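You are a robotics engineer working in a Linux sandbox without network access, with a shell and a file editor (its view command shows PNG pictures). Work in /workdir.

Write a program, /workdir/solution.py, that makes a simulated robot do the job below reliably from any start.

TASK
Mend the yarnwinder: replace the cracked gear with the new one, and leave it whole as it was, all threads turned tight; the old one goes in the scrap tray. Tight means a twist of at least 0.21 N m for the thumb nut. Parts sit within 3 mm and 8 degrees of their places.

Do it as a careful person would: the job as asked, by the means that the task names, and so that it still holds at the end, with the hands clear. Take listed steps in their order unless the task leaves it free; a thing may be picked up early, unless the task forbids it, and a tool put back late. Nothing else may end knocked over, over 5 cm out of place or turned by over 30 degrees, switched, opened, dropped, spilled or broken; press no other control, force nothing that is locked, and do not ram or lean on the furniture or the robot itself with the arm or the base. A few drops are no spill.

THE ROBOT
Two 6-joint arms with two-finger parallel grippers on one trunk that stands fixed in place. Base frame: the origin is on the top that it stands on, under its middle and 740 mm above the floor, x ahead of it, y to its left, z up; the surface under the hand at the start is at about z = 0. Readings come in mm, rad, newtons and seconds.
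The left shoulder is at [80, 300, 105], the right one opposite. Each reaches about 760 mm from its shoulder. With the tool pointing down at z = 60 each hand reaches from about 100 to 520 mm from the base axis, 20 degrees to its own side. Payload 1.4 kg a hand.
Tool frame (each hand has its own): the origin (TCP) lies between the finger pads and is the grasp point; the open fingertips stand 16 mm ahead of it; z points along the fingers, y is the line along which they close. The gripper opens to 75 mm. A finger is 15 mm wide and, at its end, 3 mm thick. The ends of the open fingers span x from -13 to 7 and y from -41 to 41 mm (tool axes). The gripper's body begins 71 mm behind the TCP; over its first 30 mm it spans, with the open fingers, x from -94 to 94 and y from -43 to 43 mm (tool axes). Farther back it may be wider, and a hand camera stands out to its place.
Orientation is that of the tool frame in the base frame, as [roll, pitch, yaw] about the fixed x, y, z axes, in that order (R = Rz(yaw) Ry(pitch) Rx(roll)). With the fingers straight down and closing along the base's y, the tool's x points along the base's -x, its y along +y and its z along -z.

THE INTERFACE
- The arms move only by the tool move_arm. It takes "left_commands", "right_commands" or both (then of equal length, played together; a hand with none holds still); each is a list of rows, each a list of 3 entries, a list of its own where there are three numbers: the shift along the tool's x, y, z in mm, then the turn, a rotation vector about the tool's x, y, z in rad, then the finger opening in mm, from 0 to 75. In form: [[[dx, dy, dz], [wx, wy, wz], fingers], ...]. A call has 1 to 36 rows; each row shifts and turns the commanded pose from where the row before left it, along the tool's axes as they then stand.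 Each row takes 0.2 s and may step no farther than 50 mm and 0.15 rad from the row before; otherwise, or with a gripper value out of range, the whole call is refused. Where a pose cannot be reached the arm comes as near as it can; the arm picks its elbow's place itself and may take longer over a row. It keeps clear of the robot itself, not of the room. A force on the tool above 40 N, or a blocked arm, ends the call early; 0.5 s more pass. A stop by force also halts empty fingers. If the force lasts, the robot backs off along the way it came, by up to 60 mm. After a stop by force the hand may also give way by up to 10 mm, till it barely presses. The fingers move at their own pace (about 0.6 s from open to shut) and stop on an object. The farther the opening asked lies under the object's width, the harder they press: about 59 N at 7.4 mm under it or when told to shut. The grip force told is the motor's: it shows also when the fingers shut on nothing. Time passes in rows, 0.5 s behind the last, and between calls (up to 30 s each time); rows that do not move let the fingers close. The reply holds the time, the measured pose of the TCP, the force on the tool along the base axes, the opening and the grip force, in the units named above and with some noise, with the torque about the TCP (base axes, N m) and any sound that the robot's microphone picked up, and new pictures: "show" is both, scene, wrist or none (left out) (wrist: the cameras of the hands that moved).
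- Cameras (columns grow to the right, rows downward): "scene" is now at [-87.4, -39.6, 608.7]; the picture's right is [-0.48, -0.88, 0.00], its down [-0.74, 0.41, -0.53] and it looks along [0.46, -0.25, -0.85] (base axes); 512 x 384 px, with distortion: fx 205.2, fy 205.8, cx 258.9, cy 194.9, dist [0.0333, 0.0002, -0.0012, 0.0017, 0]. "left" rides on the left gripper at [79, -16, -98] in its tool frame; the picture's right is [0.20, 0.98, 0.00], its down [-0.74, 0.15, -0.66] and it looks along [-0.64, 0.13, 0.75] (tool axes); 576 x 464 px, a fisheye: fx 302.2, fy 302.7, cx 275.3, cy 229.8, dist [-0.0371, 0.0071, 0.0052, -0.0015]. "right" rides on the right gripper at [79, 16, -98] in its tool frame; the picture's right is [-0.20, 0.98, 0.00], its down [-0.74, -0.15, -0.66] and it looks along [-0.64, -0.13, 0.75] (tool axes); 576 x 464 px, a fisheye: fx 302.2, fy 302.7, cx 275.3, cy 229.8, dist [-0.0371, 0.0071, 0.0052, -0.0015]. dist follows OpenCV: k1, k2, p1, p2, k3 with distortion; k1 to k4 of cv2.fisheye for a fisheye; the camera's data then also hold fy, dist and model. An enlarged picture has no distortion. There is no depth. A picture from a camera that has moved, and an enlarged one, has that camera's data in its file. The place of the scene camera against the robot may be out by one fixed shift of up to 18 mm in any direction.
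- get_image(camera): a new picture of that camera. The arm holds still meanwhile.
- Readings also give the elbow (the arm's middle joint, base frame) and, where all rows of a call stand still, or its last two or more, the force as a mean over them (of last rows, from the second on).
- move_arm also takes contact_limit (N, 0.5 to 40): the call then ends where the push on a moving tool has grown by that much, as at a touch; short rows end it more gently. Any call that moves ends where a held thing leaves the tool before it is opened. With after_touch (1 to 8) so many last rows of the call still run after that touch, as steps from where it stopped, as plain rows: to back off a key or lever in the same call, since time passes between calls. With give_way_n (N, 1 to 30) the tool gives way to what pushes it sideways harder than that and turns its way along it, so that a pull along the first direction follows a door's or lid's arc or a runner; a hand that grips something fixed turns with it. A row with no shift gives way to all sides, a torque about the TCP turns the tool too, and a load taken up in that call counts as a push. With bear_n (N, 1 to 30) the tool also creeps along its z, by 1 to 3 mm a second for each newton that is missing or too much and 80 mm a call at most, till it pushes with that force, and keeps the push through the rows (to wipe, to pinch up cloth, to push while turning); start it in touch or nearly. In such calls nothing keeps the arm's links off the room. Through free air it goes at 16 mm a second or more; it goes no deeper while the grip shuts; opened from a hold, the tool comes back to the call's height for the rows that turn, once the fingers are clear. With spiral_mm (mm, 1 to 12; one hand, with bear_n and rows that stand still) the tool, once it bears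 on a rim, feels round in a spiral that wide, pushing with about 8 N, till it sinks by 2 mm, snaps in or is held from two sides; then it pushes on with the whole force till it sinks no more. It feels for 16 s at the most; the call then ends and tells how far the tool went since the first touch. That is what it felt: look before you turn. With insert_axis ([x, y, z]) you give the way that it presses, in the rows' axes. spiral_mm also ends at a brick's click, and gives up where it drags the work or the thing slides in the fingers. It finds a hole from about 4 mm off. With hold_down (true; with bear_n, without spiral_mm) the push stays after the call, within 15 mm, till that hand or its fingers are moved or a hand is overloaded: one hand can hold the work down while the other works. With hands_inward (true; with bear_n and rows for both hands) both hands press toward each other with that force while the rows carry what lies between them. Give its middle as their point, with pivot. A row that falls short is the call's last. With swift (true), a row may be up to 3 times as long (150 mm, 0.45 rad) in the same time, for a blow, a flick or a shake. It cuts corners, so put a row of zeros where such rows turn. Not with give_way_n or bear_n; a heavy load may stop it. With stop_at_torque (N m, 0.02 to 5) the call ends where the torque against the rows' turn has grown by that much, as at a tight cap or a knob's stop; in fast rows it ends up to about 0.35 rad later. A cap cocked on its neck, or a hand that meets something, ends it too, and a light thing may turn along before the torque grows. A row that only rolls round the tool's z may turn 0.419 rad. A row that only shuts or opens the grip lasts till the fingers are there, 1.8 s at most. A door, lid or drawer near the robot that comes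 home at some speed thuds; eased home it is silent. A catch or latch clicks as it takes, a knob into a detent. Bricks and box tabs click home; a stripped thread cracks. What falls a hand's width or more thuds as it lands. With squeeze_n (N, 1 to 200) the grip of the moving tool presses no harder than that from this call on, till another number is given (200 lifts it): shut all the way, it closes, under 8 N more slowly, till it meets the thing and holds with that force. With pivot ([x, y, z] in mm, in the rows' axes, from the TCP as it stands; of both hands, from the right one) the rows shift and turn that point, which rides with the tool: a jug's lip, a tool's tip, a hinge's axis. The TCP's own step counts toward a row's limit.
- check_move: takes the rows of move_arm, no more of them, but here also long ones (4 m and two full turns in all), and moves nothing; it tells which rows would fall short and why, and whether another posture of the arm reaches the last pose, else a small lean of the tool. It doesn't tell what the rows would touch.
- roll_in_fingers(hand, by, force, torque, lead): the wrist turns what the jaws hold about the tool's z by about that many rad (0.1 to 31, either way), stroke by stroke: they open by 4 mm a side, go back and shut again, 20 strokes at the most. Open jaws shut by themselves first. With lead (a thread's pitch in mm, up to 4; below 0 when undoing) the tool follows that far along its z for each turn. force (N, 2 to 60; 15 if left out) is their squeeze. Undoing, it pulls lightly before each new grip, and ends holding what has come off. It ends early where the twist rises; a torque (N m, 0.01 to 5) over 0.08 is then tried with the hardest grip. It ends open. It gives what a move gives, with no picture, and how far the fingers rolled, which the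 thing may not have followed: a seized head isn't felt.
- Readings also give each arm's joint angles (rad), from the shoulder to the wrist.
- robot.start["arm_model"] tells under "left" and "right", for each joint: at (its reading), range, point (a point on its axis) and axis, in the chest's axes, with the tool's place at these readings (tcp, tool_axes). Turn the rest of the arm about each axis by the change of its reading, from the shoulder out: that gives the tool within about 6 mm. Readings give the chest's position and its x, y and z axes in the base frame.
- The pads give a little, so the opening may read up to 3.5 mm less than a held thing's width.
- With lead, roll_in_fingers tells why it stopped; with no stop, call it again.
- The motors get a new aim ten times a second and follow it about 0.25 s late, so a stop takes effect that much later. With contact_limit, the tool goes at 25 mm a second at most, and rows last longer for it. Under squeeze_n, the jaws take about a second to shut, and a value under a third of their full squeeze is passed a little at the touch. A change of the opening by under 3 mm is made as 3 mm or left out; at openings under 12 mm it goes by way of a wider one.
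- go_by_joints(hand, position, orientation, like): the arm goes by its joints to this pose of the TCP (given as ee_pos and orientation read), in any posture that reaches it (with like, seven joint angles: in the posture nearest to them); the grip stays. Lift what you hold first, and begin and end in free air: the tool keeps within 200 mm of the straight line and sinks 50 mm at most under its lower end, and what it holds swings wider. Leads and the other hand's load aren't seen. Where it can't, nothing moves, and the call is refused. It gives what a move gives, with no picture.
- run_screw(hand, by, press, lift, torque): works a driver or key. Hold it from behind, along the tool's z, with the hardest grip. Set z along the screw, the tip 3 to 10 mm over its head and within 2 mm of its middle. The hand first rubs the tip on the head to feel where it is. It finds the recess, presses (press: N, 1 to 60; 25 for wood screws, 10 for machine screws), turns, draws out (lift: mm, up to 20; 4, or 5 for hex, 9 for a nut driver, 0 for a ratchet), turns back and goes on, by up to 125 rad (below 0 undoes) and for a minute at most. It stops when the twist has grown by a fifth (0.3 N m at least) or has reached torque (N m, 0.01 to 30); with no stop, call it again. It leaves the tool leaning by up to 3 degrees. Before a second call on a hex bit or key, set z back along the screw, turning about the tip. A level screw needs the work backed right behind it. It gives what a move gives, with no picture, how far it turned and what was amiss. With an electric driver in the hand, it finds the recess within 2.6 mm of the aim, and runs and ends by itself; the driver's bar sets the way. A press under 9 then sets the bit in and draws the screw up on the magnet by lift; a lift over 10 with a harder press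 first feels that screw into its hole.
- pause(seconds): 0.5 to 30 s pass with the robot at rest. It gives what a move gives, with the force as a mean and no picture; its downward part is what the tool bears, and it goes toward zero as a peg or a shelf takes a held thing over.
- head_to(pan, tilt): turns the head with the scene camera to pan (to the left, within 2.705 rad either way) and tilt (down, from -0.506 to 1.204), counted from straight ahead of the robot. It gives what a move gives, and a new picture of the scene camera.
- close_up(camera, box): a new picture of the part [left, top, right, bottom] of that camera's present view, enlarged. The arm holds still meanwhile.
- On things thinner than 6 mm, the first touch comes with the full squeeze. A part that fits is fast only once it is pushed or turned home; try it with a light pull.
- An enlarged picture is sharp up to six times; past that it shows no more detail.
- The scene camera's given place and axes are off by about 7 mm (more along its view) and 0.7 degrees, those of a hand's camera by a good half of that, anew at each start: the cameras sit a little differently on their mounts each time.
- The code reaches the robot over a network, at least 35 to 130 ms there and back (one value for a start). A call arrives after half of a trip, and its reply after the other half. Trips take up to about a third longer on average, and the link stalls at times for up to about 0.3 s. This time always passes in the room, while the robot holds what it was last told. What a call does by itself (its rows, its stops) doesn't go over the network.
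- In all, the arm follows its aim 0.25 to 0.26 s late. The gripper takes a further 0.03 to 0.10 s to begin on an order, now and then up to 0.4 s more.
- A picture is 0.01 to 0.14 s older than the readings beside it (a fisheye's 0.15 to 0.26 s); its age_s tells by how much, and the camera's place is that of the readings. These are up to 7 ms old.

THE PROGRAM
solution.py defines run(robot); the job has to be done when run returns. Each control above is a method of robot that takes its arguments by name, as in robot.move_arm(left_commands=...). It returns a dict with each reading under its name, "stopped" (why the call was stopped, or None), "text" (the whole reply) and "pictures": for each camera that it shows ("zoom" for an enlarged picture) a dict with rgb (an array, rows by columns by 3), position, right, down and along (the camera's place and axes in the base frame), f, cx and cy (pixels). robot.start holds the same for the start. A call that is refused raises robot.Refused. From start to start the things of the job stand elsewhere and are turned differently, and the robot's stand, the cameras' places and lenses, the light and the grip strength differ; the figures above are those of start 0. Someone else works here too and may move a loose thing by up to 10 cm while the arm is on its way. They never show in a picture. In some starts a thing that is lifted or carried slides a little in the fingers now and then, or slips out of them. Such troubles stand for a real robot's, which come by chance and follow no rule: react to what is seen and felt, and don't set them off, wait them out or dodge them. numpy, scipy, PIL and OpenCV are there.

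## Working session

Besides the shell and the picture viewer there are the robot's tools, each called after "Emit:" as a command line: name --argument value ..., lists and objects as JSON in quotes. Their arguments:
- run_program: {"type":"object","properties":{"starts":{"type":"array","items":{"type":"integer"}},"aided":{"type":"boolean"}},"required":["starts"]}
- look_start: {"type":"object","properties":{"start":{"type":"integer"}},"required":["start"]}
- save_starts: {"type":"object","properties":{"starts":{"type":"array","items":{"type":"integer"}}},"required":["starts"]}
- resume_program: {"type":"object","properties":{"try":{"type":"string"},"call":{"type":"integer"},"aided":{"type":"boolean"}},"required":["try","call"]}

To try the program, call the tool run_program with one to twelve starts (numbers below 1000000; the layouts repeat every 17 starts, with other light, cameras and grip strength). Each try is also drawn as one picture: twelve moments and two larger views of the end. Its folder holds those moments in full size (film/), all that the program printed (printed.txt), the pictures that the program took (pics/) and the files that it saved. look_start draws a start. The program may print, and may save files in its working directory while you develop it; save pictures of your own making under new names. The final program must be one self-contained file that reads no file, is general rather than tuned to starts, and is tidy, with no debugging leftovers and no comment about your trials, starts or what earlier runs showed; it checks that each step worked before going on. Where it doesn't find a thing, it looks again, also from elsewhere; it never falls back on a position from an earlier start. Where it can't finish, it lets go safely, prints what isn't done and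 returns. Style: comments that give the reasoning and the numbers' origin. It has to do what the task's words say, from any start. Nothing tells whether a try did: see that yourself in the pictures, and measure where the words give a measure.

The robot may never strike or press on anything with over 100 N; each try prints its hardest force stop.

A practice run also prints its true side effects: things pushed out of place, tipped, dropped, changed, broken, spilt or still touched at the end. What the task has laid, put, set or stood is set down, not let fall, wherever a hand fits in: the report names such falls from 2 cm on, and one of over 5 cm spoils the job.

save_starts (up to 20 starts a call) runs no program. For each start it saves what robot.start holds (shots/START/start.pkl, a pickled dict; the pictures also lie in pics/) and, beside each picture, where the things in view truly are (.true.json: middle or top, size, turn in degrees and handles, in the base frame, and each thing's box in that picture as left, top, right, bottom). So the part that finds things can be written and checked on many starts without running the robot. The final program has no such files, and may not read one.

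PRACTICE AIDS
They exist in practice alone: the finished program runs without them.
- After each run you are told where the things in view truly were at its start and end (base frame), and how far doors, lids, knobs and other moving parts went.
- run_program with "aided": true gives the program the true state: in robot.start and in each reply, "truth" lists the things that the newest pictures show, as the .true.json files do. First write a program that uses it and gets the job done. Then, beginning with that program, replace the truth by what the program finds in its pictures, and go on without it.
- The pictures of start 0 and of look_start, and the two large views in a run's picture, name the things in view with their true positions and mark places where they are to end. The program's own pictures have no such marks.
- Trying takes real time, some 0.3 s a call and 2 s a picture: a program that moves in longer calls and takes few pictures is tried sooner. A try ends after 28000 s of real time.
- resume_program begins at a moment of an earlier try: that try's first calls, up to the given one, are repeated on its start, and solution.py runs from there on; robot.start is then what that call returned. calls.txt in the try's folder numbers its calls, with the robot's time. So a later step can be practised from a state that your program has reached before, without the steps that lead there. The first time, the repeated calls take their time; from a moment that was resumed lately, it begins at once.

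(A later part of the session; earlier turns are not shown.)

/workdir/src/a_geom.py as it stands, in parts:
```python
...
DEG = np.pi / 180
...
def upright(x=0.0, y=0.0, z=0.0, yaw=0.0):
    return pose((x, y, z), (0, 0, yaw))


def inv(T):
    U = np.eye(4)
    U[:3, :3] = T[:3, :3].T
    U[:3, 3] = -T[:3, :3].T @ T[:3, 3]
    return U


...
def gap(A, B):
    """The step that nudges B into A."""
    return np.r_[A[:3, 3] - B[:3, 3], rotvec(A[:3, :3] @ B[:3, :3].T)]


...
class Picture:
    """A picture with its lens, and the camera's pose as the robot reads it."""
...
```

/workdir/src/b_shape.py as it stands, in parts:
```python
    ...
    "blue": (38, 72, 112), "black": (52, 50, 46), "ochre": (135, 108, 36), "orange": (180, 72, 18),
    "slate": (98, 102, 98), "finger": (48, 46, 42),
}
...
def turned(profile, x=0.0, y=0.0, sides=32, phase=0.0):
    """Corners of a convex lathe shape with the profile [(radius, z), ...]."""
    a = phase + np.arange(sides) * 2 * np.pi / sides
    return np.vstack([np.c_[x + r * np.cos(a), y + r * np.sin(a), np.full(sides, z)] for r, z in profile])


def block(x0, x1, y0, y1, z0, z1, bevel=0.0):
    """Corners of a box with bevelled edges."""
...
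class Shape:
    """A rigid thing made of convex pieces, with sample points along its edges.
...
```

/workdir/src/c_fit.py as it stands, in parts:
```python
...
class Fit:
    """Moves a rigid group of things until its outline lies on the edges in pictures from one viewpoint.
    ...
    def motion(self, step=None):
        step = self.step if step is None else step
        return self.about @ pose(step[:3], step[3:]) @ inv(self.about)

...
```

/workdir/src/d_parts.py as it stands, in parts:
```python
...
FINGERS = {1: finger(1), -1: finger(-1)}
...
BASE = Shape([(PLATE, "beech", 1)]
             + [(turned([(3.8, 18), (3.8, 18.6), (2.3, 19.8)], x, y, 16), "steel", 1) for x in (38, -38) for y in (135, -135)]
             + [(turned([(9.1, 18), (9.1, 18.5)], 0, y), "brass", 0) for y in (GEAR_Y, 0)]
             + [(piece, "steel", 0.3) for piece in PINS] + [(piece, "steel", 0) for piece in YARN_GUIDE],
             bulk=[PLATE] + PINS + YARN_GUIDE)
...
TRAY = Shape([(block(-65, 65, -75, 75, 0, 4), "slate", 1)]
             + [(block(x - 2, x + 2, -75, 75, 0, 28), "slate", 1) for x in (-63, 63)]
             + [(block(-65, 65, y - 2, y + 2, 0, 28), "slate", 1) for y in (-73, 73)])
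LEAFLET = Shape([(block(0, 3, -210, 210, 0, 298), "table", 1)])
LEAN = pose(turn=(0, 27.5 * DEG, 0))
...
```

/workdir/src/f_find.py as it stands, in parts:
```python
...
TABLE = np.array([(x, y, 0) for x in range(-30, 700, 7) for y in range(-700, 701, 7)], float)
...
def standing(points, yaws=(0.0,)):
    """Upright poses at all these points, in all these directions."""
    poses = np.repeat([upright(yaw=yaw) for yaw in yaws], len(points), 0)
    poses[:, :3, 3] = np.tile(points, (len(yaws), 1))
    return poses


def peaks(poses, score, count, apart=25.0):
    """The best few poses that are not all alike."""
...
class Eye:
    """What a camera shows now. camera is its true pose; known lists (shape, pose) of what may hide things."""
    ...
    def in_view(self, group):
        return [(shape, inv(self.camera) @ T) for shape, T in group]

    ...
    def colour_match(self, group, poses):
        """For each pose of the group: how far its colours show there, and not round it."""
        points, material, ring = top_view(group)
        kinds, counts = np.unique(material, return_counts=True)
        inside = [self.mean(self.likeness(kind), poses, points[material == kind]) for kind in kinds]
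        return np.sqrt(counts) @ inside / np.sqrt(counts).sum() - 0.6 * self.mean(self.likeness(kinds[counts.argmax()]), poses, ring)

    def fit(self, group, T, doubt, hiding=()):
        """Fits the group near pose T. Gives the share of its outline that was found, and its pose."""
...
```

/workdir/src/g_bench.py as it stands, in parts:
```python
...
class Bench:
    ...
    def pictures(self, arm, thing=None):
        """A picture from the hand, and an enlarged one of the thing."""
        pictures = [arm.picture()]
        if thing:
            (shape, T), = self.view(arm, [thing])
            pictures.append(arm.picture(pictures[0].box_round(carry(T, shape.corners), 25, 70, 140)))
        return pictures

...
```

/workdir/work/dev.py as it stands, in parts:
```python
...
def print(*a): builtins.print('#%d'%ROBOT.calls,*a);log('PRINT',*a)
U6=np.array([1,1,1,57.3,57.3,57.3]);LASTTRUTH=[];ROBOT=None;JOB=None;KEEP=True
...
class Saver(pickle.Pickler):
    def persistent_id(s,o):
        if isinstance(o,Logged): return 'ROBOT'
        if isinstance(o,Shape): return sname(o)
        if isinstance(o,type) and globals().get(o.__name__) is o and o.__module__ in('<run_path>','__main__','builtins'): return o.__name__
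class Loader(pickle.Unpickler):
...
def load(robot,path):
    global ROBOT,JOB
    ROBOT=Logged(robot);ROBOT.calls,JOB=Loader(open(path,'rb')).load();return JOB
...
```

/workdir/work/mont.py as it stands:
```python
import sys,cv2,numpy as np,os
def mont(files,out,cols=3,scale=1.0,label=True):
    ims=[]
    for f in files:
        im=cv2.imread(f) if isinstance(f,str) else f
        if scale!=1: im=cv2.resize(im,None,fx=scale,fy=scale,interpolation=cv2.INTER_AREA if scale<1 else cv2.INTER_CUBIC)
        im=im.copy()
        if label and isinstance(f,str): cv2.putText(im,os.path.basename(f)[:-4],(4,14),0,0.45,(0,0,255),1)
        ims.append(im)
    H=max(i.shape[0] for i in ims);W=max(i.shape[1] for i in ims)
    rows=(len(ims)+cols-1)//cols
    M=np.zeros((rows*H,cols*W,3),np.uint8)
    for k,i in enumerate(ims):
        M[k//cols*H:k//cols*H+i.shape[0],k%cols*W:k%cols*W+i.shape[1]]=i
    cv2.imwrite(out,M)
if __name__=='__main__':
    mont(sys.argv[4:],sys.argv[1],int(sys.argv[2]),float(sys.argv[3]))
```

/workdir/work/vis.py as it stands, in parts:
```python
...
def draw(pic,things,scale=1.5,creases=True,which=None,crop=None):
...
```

```bash
cd /workdir && for n in 1 10 16; do echo "--- $n"; cut -c1-200 runs/017_start$n/log.txt; done
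```

```text
--- 1
      fit1 BASE+CONE+CAP+CRANK+NUT+NUT+BAR q0.90 len1574 [ 5.8 -8.9 -7.8 -0.4 -0.3 -4.1]
winder error [25.21 -1.16  0.    0.    0.   -0.07]
   travel     #4 t6 l [198.8 467.3 154.8] yaw 50 lean 10 r-c [-0.6  0.  -0.1 -0.   0.2  0.1] F [3. 2. 2.] Mz 0.08 w 75.0
   travel     #5 t9 r [ 197.9 -464.9  154.6] yaw -50 lean 9 r-c [-1.   0.9 -0.2  0.1  0.3 -0.2] F [-1.  3. -2.] Mz -0.07 w 75.0
      fit2 finger+finger q0.95 len330 [ 1.9 -0.7 -0.6 -0.1 -0.   0.1]
   travel     #8 t15 l [242.8 -52.2 169.4] yaw -61 lean 20 r-c [ 1.  -0.4  0.9 -0.1 -0.2  0.3] F [-2.  5. -3.] Mz 0.05 w 75.0
      fit3 BASE+CONE+CAP+NUT+NUT+BAR q0.81 len397 [-27.9  -6.7   5.9  -2.2  -1.    0.4]
      fit4 finger+finger q0.93 len313 [-4.2 -2.  -1.2 -0.   0.1  0. ]
   travel     #12 t22 l [201.8 466.5 155.8] yaw 50 lean 10 r-c [ 0.6 -0.3  0.2 -0.1  0.1 -0.1] F [-1. -2. -2.] Mz 0.03 w 75.0
   travel     #13 t26 r [ 213.7 -181.3  170.8] yaw 35 lean 20 r-c [-1.3 -1.4  0.3 -0.   0.2 -0.1] F [-1. -2. -3.] Mz -0.02 w 75.0
      fit5 BASE+CONE+CAP+NUT+NUT+BAR q0.84 len601 [-24.6   0.4   0.8   0.4   0.2  -1.4]
      fit6 NEW_GEAR q0.82 len342 [8.  4.7 0.1 0.  0.2 6.5]
      #16 spot new gear by scene: True [111.  109.7   0. ] est-true [-0.5 -0.3  0. ] yaw 6.6/172 tilt 0.0/0
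      fit7 TRAY q0.44 len362 [ 17.9   6.2 -11.3   9.3   1.7  -5.5]
      fit8 TRAY q0.65 len526 [-22.7  21.8   3.1  15.9   9.7  -8.3]
      #19 spot scrap tray by scene: True [ 333.2 -498.7    0. ] est-true [-1.6  2.5  0. ] yaw 81.7/0 tilt 0.0/0
== checkpoint 00 call 19 t 25.8
   travel     #20 t34 r [ 204.1 -465.1  155.3] yaw -49 lean 10 r-c [ 1.5  0.9  0.1  0.2 -0.3  0.4] F [-1.  2. -3.] Mz 0.03 w 75.0
   travel     #21 t35 l [201.8 466.6 155.7] yaw 50 lean 10 r-c [ 0.6 -0.3  0.2 -0.1  0.1 -0.1] F [ 1. -0.  0.] Mz 0.0 w 75.0
      fit9 BASE+BAR q1.00 len21 [-10.1 -10.9  -2.4  -0.4   1.   -0.4]
--- 10
      fit1 BASE+CONE+CAP+CRANK+NUT+NUT+BAR q0.90 len1587 [  9.   -2.8 -13.    0.2   0.6   0.1]
winder error [-9.99 -9.45  0.    0.    0.    0.11]
   travel     #4 t6 l [198.8 465.9 154.2] yaw 51 lean 9 r-c [-0.7 -0.5 -0.4 -0.1  0.2  0.2] F [2. 2. 2.] Mz 0.05 w 75.1
   travel     #5 t9 r [ 197.7 -466.   155.7] yaw -50 lean 10 r-c [-1.1  0.5  0.2  0.1  0.2 -0.1] F [-1.  2. -2.] Mz -0.03 w 75.1
      fit2 finger+finger q0.93 len312 [ 1.7  3.8 -5.4  0.2  0.1 -0.1]
   travel     #8 t16 l [171.9 -48.4 170.6] yaw -71 lean 20 r-c [-0.2 -0.3 -0.4 -0.1 -0.2  0.2] F [-1.  4. -3.] Mz 0.07 w 75.1
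      fit3 BASE+CONE+CAP+NUT+NUT+BAR q0.87 len538 [ 3.8  1.3  5.8 -2.9  0.2 -3.1]
      fit4 finger+finger q0.92 len315 [-1.7  2.9  0.9  0.   0.1  0. ]
   travel     #12 t22 l [203.6 466.4 156.7] yaw 49 lean 10 r-c [ 1.2 -0.4  0.6 -0.   0.1 -0.4] F [-2. -3. -3.] Mz -0.05 w 75.1
   travel     #13 t26 r [ 118.2 -175.8  163.9] yaw 27 lean 20 r-c [-1.  -1.8 -0.9 -0.2  0.1  0.2] F [ 0. -2. -3.] Mz 0.08 w 75.1
      fit5 BASE+CONE+CAP+NUT+NUT+BAR q0.87 len577 [ 6.7 11.   2.7  3.4  2.4 -5.6]
      fit6 NEW_GEAR q0.83 len347 [ 6.4 -4.5  0.3  0.1  0.  -5. ]
      #16 spot new gear by scene: True [  81.4 -144.5    0. ] est-true [0.3 0.2 0. ] yaw -5.1/40 tilt 0.0/0
      fit7 TRAY q0.15 len108 [29.5 19.4 -0.6  6.3 -0.2 -4.3]
      fit8 TRAY q0.22 len153 [-25.8  44.1   0.   -3.8  10.1  -2.1]
      #19 spot scrap tray by scene: False [ 210.  -139.4    0. ] est-true [-40. 370.   0.] yaw 0.0/0 tilt 0.0/0
      fit9 BASE+BAR q0.88 len348 [-0.2 -0.7 -0.6  0.  -0.1  0.1]
      fit10 TRAY q0.20 len82 [-38.1  -2.2  -1.8   7.    0.7   7.3]
      fit11 TRAY q0.14 len79 [23.4  1.9  5.  -0.3  0.7 26.5]
      #22 spot scrap tray by right: False [ 210.  -139.4    0. ] est-true [-40. 370.   0.] yaw 0.0/0 tilt 0.0/0
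      fit12 BASE+BAR q0.00 len0 [0. 0. 0. 0. 0. 0.]
      #23 spot scrap tray by left: False [ 210.  -139.4    0. ] est-true [-40. 370.   0.] yaw 0.0/0 tilt 0.0/0
   travel     #24 t38 r [ 200.5 -463.1  154.4] yaw -50 lean 10 r-c [ 0.   1.7 -0.3  0.2 -0.1  0.2] F [-2.  3. -2.] Mz 0.01 w 75.1
      fit13 TRAY q0.54 len337 [44.3  9.9 -2.1  0.6 -5.4  9.5]
      fit14 TRAY q0.17 len142 [-34.6  19.   -1.3  -1.5   1.4  -9.1]
      #27 spot scrap tray by scene: False [ 210.  -139.4    0. ] est-true [-40. 370.   0.] yaw 0.0/0 tilt 0.0/0
      fit15 BASE+BAR q0.00 len0 [0. 0. 0. 0. 0. 0.]
      fit16 TRAY q0.66 len575 [ 22.7  -6.8 -12.6  -3.7   6.7  -2. ]
      #29 spot scrap tray by right: True [ 258.7 -510.8    0. ] est-true [ 8.  -1.4  0. ] yaw -2.1/0 tilt 0.0/0
== checkpoint 00 call 29 t 38.3
   travel     #30 t44 r [ 201.6 -466.5  154.4] yaw -50 lean 10 r-c [ 0.4  0.3 -0.3  0.2 -0.   0. ] F [-2.  3. -3.] Mz 0.07 w 75.1
   travel     #31 t45 l [202.1 467.5 155.5] yaw 49 lean 10 r-c [ 0.6  0.1  0.1  0.   0.1 -0.3] F [3. 2. 2.] Mz -0.04 w 75.1
      fit17 BASE+BAR q0.00 len0 [0. 0. 0. 0. 0. 0.]
--- 16
      fit1 BASE+CONE+CAP+CRANK+NUT+NUT+BAR q0.88 len1537 [ 4.6 -1.8 -6.2 -0.3 -0.3 -0.4]
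winder error [ 4.62  2.58  0.    0.    0.   -0.4 ]
   travel     #4 t6 l [197.6 468.3 155. ] yaw 51 lean 10 r-c [-1.   0.4 -0.1 -0.   0.2  0.3] F [3. 2. 3.] Mz 0.07 w 74.9
   travel     #5 t9 r [ 199.3 -467.6  155.4] yaw -50 lean 10 r-c [-0.3 -0.1  0.1  0.   0.2 -0.2] F [ 2. -2.  2.] Mz -0.08 w 74.9
      fit2 finger+finger q0.97 len337 [-4.3  0.3  5.3  0.4  0.  -0.2]
   travel     #8 t15 l [271.8  62.1 177.8] yaw -46 lean 10 r-c [-0.1 -0.7  0.3 -0.  -0.3  0.2] F [-3.  4. -4.] Mz 0.01 w 74.9
      fit3 BASE+CONE+CAP+NUT+NUT+BAR q0.90 len563 [-6.3 -5.7  2.3 -2.3  0.2  0.2]
      fit4 finger+finger q0.88 len295 [-3.8  4.3 -0.  -0.1  0.1  0.1]
   travel     #12 t21 l [201.9 466.5 156.8] yaw 49 lean 9 r-c [ 0.7 -0.4  0.6 -0.   0.3 -0.2] F [-1. -3. -3.] Mz 0.02 w 74.9
   travel     #13 t26 r [238.1 -56.7 150.1] yaw 50 lean 29 r-c [-1.5 -0.7 -0.3 -0.2  0.1 -0.2] F [-2. -3. -3.] Mz -0.06 w 74.9
      fit5 BASE+CONE+CAP+NUT+NUT+BAR q0.82 len484 [ 1.8 -8.3 -2.5 -1.2  1.6  1. ]
      fit6 NEW_GEAR q0.73 len224 [  1.8   3.7  -1.1  -0.2  -0.3 -10. ]
      #16 spot new gear by scene: True [356.8 276.7   0. ] est-true [0.4 0.3 0. ] yaw -9.6/-85 tilt 0.0/0
      fit7 TRAY q0.49 len409 [  5.9 -16.1  -2.1  -2.3   1.3  15.5]
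      fit8 TRAY q0.45 len383 [-1.2 16.8 -2.4  1.8 -1.6  0.2]
      #19 spot scrap tray by scene: False [324.6  22.6   0. ] est-true [-40. 370.   0.] yaw 0.0/0 tilt 0.0/0
      fit9 BASE+BAR q0.87 len281 [-0.5 -0.4 -0.9 -0.  -0.2  0. ]
      fit10 TRAY q0.07 len38 [-19.1  -0.5  -4.5  -4.   -3.8   7.4]
      fit11 TRAY q0.06 len44 [ 2.4 15.3  0.4  0.6  0.2  0. ]
      #22 spot scrap tray by right: False [324.6  22.6   0. ] est-true [-40. 370.   0.] yaw 0.0/0 tilt 0.0/0
      fit12 BASE+BAR q0.00 len0 [0. 0. 0. 0. 0. 0.]
      fit13 TRAY q0.00 len0 [0. 0. 0. 0. 0. 0.]
      fit14 TRAY q0.00 len0 [0. 0. 0. 0. 0. 0.]
      #25 spot scrap tray by left: False [324.6  22.6   0. ] est-true [-40. 370.   0.] yaw 0.0/0 tilt 0.0/0
   travel     #26 t40 r [ 203.3 -463.1  153.2] yaw -49 lean 10 r-c [ 1.2  1.6 -0.8  0.3 -0.1  0.4] F [-2.  3. -2.] Mz 0.04 w 74.9
      fit15 TRAY q0.65 len550 [-18.3  17.5 -13.5  -0.7   2.4  -1. ]
      fit16 TRAY q0.62 len522 [ -1.7 -10.1 -15.1   1.3  -2.5  13.4]
      #29 spot scrap tray by scene: False [324.6  22.6   0. ] est-true [-40. 370.   0.] yaw 0.0/0 tilt 0.0/0
      fit17 BASE+BAR q0.00 len0 [0. 0. 0. 0. 0. 0.]
      fit18 TRAY q0.44 len211 [-4.1  6.8  4.  -1.7 -0.2 15.5]
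      fit19 TRAY q0.45 len217 [ 14.8   9.9   3.1  -1.6   0.2 -14.5]
      #32 spot scrap tray by right: False [324.6  22.6   0. ] est-true [-40. 370.   0.] yaw 0.0/0 tilt 0.0/0
      fit20 BASE+CONE+BAR q0.92 len1043 [-2.4 -2.8  1.  -0.  -0.7  0. ]
      fit21 TRAY q0.61 len509 [-17.3  19.9 -10.   -2.7  11.3  -3.8]
      fit22 TRAY q0.49 len410 [13.1  5.3  2.6  6.3  2.8 -2.6]
      #37 spot scrap tray by scene: False [324.6  22.6   0. ] est-true [-40. 370.   0.] yaw 0.0/0 tilt 0.0/0
      fit23 BASE+CONE+BAR q0.89 len1011 [ 0.2  4.7  0.7 -0.6  0.1 -0.1]
      fit24 TRAY q0.64 len535 [-17.   18.1 -15.3  -1.    5.1  -1.8]
      fit25 TRAY q0.63 len532 [ -5.3 -13.6 -14.    0.3  -2.8  13.8]
      #42 spot scrap tray by scene: False [324.6  22.6   0. ] est-true [-40. 370.   0.] yaw 0.0/0 tilt 0.0/0
      fit26 BASE+CONE+BAR q0.92 len1059 [ 1.1  5.4 -1.1 -0.1  0.1  0.1]
      fit27 TRAY q0.06 len33 [-18.8  -2.5  -0.6  -0.8   0.2 -31.5]
      fit28 TRAY q0.24 len187 [-16.6  16.   -0.8   4.6   3.7  -2.8]
      #47 spot scrap tray by scene: False [324.6  22.6   0. ] est-true [-40. 370.   0.] yaw 0.0/0 tilt 0.0/0
      fit29 BASE+CONE+BAR q0.84 len904 [-12.9  -3.8   5.4   0.3  -0.9  -0. ]
      fit30 TRAY q0.48 len394 [-16.6  21.5  -9.6  -2.8  11.4  -3.9]
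      fit31 TRAY q0.52 len436 [  4.4 -14.4 -10.4   1.8  -3.7  13.5]
      #52 spot scrap tray by scene: False [324.6  22.6   0. ] est-true [-40. 370.   0.] yaw 0.0/0 tilt 0.0/0
      fit32 BASE+CONE+BAR q0.91 len1033 [-7.2  9.5  5.2 -0.5  0.1 -0.2]
      fit33 TRAY q0.48 len405 [  5.   34.1  -2.4   9.    2.  -19. ]
      fit34 TRAY q0.61 len515 [-16.9  18.4 -12.9  -2.7  10.4  -3.2]
      #57 spot scrap tray by scene: False [324.6  22.6   0. ] est-true [-40. 370.   0.] yaw 0.0/0 tilt 0.0/0
      fit35 BASE+CONE+BAR q0.91 len1016 [-0.7 -6.5 -4.6  0.  -0.4 -0. ]
      fit36 TRAY q0.57 len469 [-17.5  20.3  -9.8  -2.7  11.3  -3.4]
      fit37 TRAY q0.58 len491 [-19.8 -21.6 -12.3  -1.4   4.7  -1.7]
      #62 spot scrap tray by scene: False [324.6  22.6   0. ] est-true [-40. 370.   0.] yaw 0.0/0 tilt 0.0/0
   travel     #63 t76 l [370.8 153.6 137.5] yaw -47 lean 10 r-c [ 0.9  0.4  0.1  0.1 -0.2  0.2] F [-4.  3. -3.] Mz 0.06 w 74.9
      fit38 BASE+BAR q0.91 len296 [-2.6  0.8 -0.7  0.6  0.3  0.1]
      fit39 TRAY q0.28 len83 [ 17.5  11.8 -13.5   1.5  -3.8   7.9]
      fit40 TRAY q0.26 len148 [-3.2  5.6  6.2  4.4  1.4  7.6]
      #66 spot scrap tray by left: False [324.6  22.6   0. ] est-true [-40. 370.   0.] yaw 0.0/0 tilt 0.0/0
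   travel     #67 t83 l [201.9 470.2 154.3] yaw 49 lean 10 r-c [ 0.7  1.2 -0.3  0.2  0.1 -0.4] F [-1. -2. -2.] Mz -0.06 w 74.9
   travel     #68 t88 r [ 368.1 -152.5  140.8] yaw 47 lean 10 r-c [ 1.8 -0.9 -0.7 -0.1 -0.3 -0.3] F [-5. -3. -3.] Mz -0.05 w 74.9
      fit41 BASE+BAR q0.92 len281 [-2.  -1.  -0.2 -0.2  0.4  0.6]
      fit42 TRAY q0.01 len3 [-8.4  3.1  1.4 -0.2  0.2 -7.4]
      fit43 TRAY q0.01 len2 [-5.5 10.2 -0.6 -0.1  0.   5.1]
      #71 spot scrap tray by right: False [324.6  22.6   0. ] est-true [-40. 370.   0.] yaw 0.0/0 tilt 0.0/0
   travel     #72 t96 r [ 201.9 -468.9  155. ] yaw -50 lean 10 r-c [ 0.7 -0.6 -0.1 -0.1 -0.   0.1] F [-2.  3. -3.] Mz 0.04 w 74.9
   travel     #73 t101 l [152.1 142.4 147.6] yaw -57 lean 0 r-c [ 0.9  1.   0.4  0.1 -0.1  0.3] F [-1.  3. -2.] Mz 0.04 w 74.9
      fit44 BASE+BAR q0.90 len153 [-0.9 -2.7  1.2 -0.4  0.2 -0.2]
      fit45 TRAY q0.08 len44 [-2.9 -2.3 -1.3  0.5 -0.9 -2.4]
      fit46 TRAY q0.13 len92 [16.1 -6.5  0.5  0.3  3.7  0. ]
      #76 spot scrap tray by left: False [324.6  22.6   0. ] est-true [-40. 370.   0.] yaw 0.0/0 tilt 0.0/0
   travel     #77 t109 l [202.  465.3 152.7] yaw 49 lean 10 r-c [ 0.7 -0.8 -1.  -0.1  0.2 -0.5] F [-1. -3. -3.] Mz -0.05 w 74.9
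   travel     #78 t114 r [ 110.5 -120.6  143. ] yaw 18 lean 9 r-c [-0.2 -1.6  0.3 -0.   0.3  0.1] F [ 0. -2. -2.] Mz 0.0 w 74.9
      fit47 BASE+BAR q0.94 len230 [ 1.6 -2.6 -0.9  0.3 -0.4  0.7]
      fit48 TRAY q0.62 len464 [-11.   22.6 -10.5   4.6   2.3  -4.7]
      fit49 TRAY q0.73 len498 [-13.7  13.7  -3.6  -0.3   1.3  -0.8]
      #81 spot scrap tray by right: True [ 369.3 -350.3    0. ] est-true [ 7.3 -2.6  0. ] yaw -0.4/0 tilt 0.0/0
== checkpoint 00 call 81 t 113.8
   travel     #82 t122 r [ 199.3 -463.1  154.7] yaw -50 lean 10 r-c [-0.3  1.7 -0.1  0.3 -0.1  0.1] F [-1.  2. -2.] Mz 0.07 w 74.9
   travel     #83 t123 l [201.7 466.1 153.8] yaw 50 lean 10 r-c [ 0.6 -0.5 -0.5 -0.1  0.  -0.1] F [2. 1. 1.] Mz -0.08 w 74.9
      fit50 BASE+BAR q0.00 len0 [0. 0. 0. 0. 0. 0.]
```

```bash
cd /workdir && cat > work/fv.py <<'E'
"""fv.py OUT run:fit run:fit ... : draws saved fits (last picture of each; add w for the wide one)"""
from vis import *
class Loader(pickle.Unpickler):
    def persistent_load(s,n): return globals()[n]
def ldfit(run,k):
    d=Loader(open(f'/workdir/runs/{run}/fit_{int(k):04d}.pkl','rb')).load()
    pics=[Picture({**p,'rgb':cv2.imdecode(p['rgb'],1)}) for p in d['pics']]
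    fing=[(FINGERS[s],T) for s,T in zip((1,-1),d['fingers'])]
    f=Fit(pics,d['group'] or fing,d['others']+(fing if d['group'] else []),d['about'],d['doubt']);f.step=d['step'];return f
def show(f,i=-1,step=None,size=576):
    m=f.motion(step);im=draw(f.pictures[i],[(s,m@T) for s,T in f.group]+f.others,1.0,creases=f.creases,which=range(len(f.group)))
    out=np.zeros((576,576,3),np.uint8);out[:im.shape[0],:im.shape[1]]=im;return cv2.resize(out,(size,size),interpolation=cv2.INTER_AREA)
def sheet(ims,cols,out='/workdir/work/a.png'):
    ims=list(ims)
    while len(ims)%cols: ims.append(ims[0]*0)
    cv2.imwrite(out,np.vstack([np.hstack(ims[i:i+cols]) for i in range(0,len(ims),cols)]))
if __name__=='__main__':
    ims=[]
    for a in sys.argv[1:]:
        r,k=a.split(':');im=show(ldfit(r,k.rstrip('w')),0 if k.endswith('w') else -1);cv2.putText(im,a,(4,16),0,0.5,(0,0,255),1);ims.append(im)
    sheet(ims,min(3,len(ims)))
E
python3 work/fv.py 017_start16:15 017_start16:15w 017_start16:18w 017_start16:49 017_start10:16 017_start1:8
```

```text
(no output)
```

View /workdir/work/a.png

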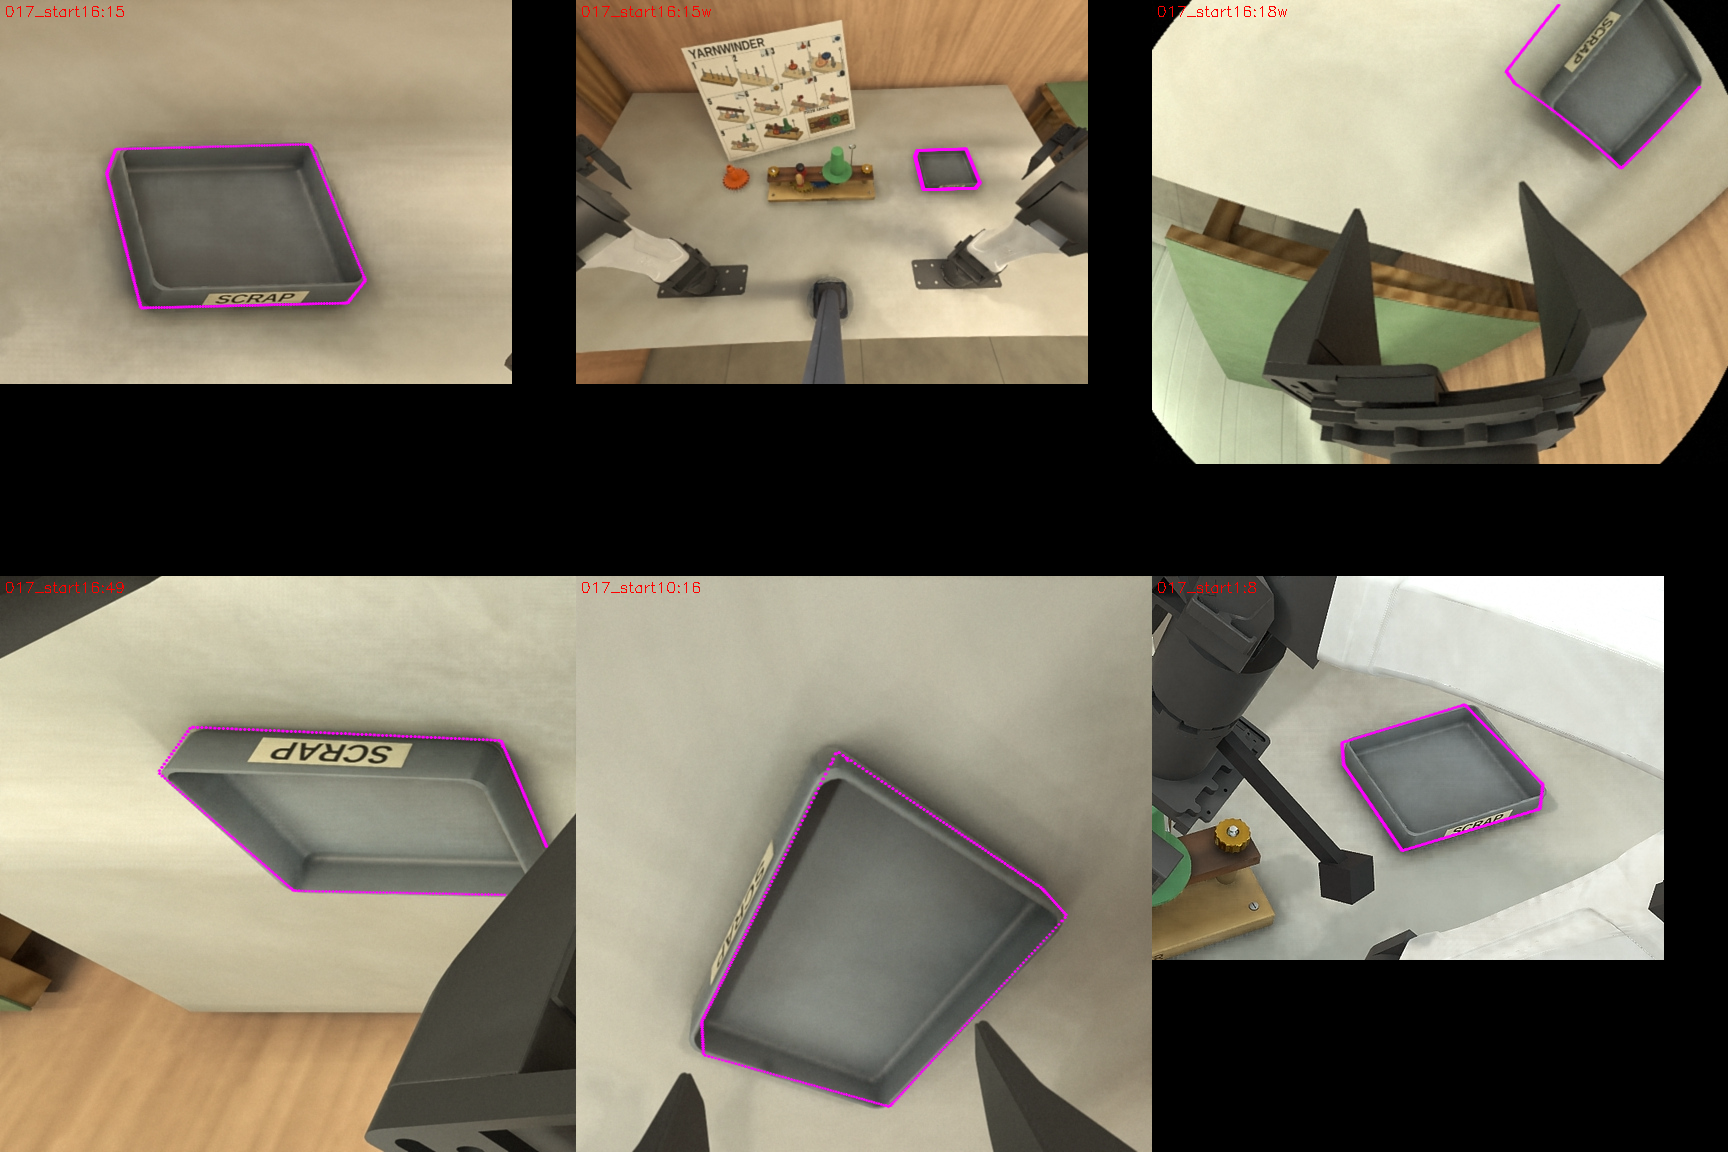

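```bash
cd /workdir && python3 - <<'E'
p=open('src/d_parts.py').read()
a=p.index('TRAY = ');b=p.index('LEAFLET = ')
p=p[:a]+'''TRAY = Shape([(np.vstack([turned([(7, 0), (7, 28)], x, y, 16) for x in (-58, 58) for y in (-68, 68)]), "slate", 1)],
             bulk=[block(-65, 65, -75, 75, 0, 4)] + [block(x - 2, x + 2, -75, 75, 0, 28) for x in (-63, 63)]
             + [block(-65, 65, y - 2, y + 2, 0, 28) for y in (-73, 73)])
'''+p[b:]
open('src/d_parts.py','w').write(p)
s=open('src/b_shape.py').read()
s=s.replace('"slate": (98, 102, 98)','"slate": (76, 79, 76)')
open('src/b_shape.py','w').write(s)
E
cat > work/tt.py <<'E'
from fv import *
import time
class Z:
    def __init__(s,f): s.f=f
def snap(robot,name,box): return robot.f.pictures[1]
import fv,vis
vis.snap=snap
ims=[]
for run,ks in {'017_start16':[7,15,18,21,27,30,48],'017_start10':[7,13,16],'017_start1':[8],'017_start12':[7]}.items():
  for k in ks:
    f=ldfit(run,k);Tb=[T for s,T in f.others if s is BASE][0];W=upright(300,-100);cam=W@inv(Tb)
    eye=Eye(Z(f),'scene' if f.pictures[0].model!='fisheye' else 'right',f.pictures[0],cam,[(s,cam@T) for s,T in f.others])
    true=W@upright(40,-370);t=time.time()
    poses=standing(TABLE[::3],np.arange(0,180,15)*DEG);sc=eye.colour_match([(TRAY,np.eye(4))],poses)
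    pk=peaks(poses,sc,2,40);q,T=eye.fit([(TRAY,np.eye(4))],poses[pk[0]],eye.doubt)
    print(run,k,eye.name,[('%.2f'%sc[j],(gap(poses[j],true)*U6)[[0,1,5]].round()) for j in pk],'q%.2f'%q,(gap(T,true)*U6).round(1),'%.1fs'%(time.time()-t))
    im=draw(f.pictures[1],eye.in_view([(TRAY,T)]),1.0,False);ims.append(cv2.resize(im,(400,400)))
sheet(ims,4)
E
python3 work/tt.py
```

```text
017_start16 7 scene [('0.52', array([288.,  22.,  75.])), ('0.50', array([274.,  43., 165.]))] q0.42 [280.   29.3  -0.   -0.4  -0.7  54.9] 2.3s
017_start16 15 scene [('0.57', array([-6., 22., 90.])), ('0.57', array([-13.,  22.,   0.]))] q0.53 [-12.1  -5.7   0.4   0.4   2.8  89. ] 2.2s
017_start16 18 right [('0.52', array([-20., -20.,   0.])), ('0.52', array([-20., -20.,  90.]))] q0.64 [-15.5 -12.3   2.8  -0.5   6.3   0.1] 2.2s
017_start16 21 scene [('0.57', array([-13.,  22., 165.])), ('0.56', array([-6., 22., 90.]))] q0.71 [  3.1  -1.   -7.6   4.6  -0.3 179. ] 2.0s
017_start16 27 scene [('0.41', array([-104.,  925.,   45.])), ('0.41', array([-90., 925., 135.]))] q0.36 [-111.4  912.2   -1.3   -2.2    4.    47.9] 2.0s
017_start16 30 scene [('0.57', array([-13.,  22.,   0.])), ('0.56', array([-13.,  22., 165.]))] q0.67 [ 3.1  0.4 -6.9 -0.8  3.6 -1.1] 2.1s
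017_start16 48 right [('0.46', array([-13.,  22.,   0.])), ('0.45', array([-13.,  22.,  90.]))] q0.84 [ 4.2 -2.  -2.1 -0.4  1.6 -1.5] 2.1s
017_start10 7 scene [('0.43', array([78., 64., 45.])), ('0.43', array([239.,  22.,  75.]))] q0.18 [86.3 58.6 -2.7 -1.7  1.9 44.1] 2.0s
017_start10 13 scene [('0.47', array([ -83., -104.,  120.])), ('0.46', array([ -76., -125.,   30.]))] q0.38 [ -84.4 -100.7   -1.3    7.    -0.1  126.4] 2.0s
017_start10 16 right [('0.52', array([-13.,  22.,   0.])), ('0.50', array([ 1., 22., 90.]))] q0.66 [ 1.7 -0.  -8.8 -1.7  1.4 -0.6] 2.2s
017_start1 8 scene [('0.42', array([-251., -167.,  165.])), ('0.42', array([-258., -188.,   15.]))] q0.41 [-244.  -181.6    0.3   -0.7   -0.4 -176.3] 2.1s
017_start12 7 scene [('0.27', array([-293.,  337.,    0.])), ('0.27', array([-356.,  610.,  120.]))] q0.44 [-270.5  352.1   -0.2    0.2    0.5   -0.5] 2.0s
```

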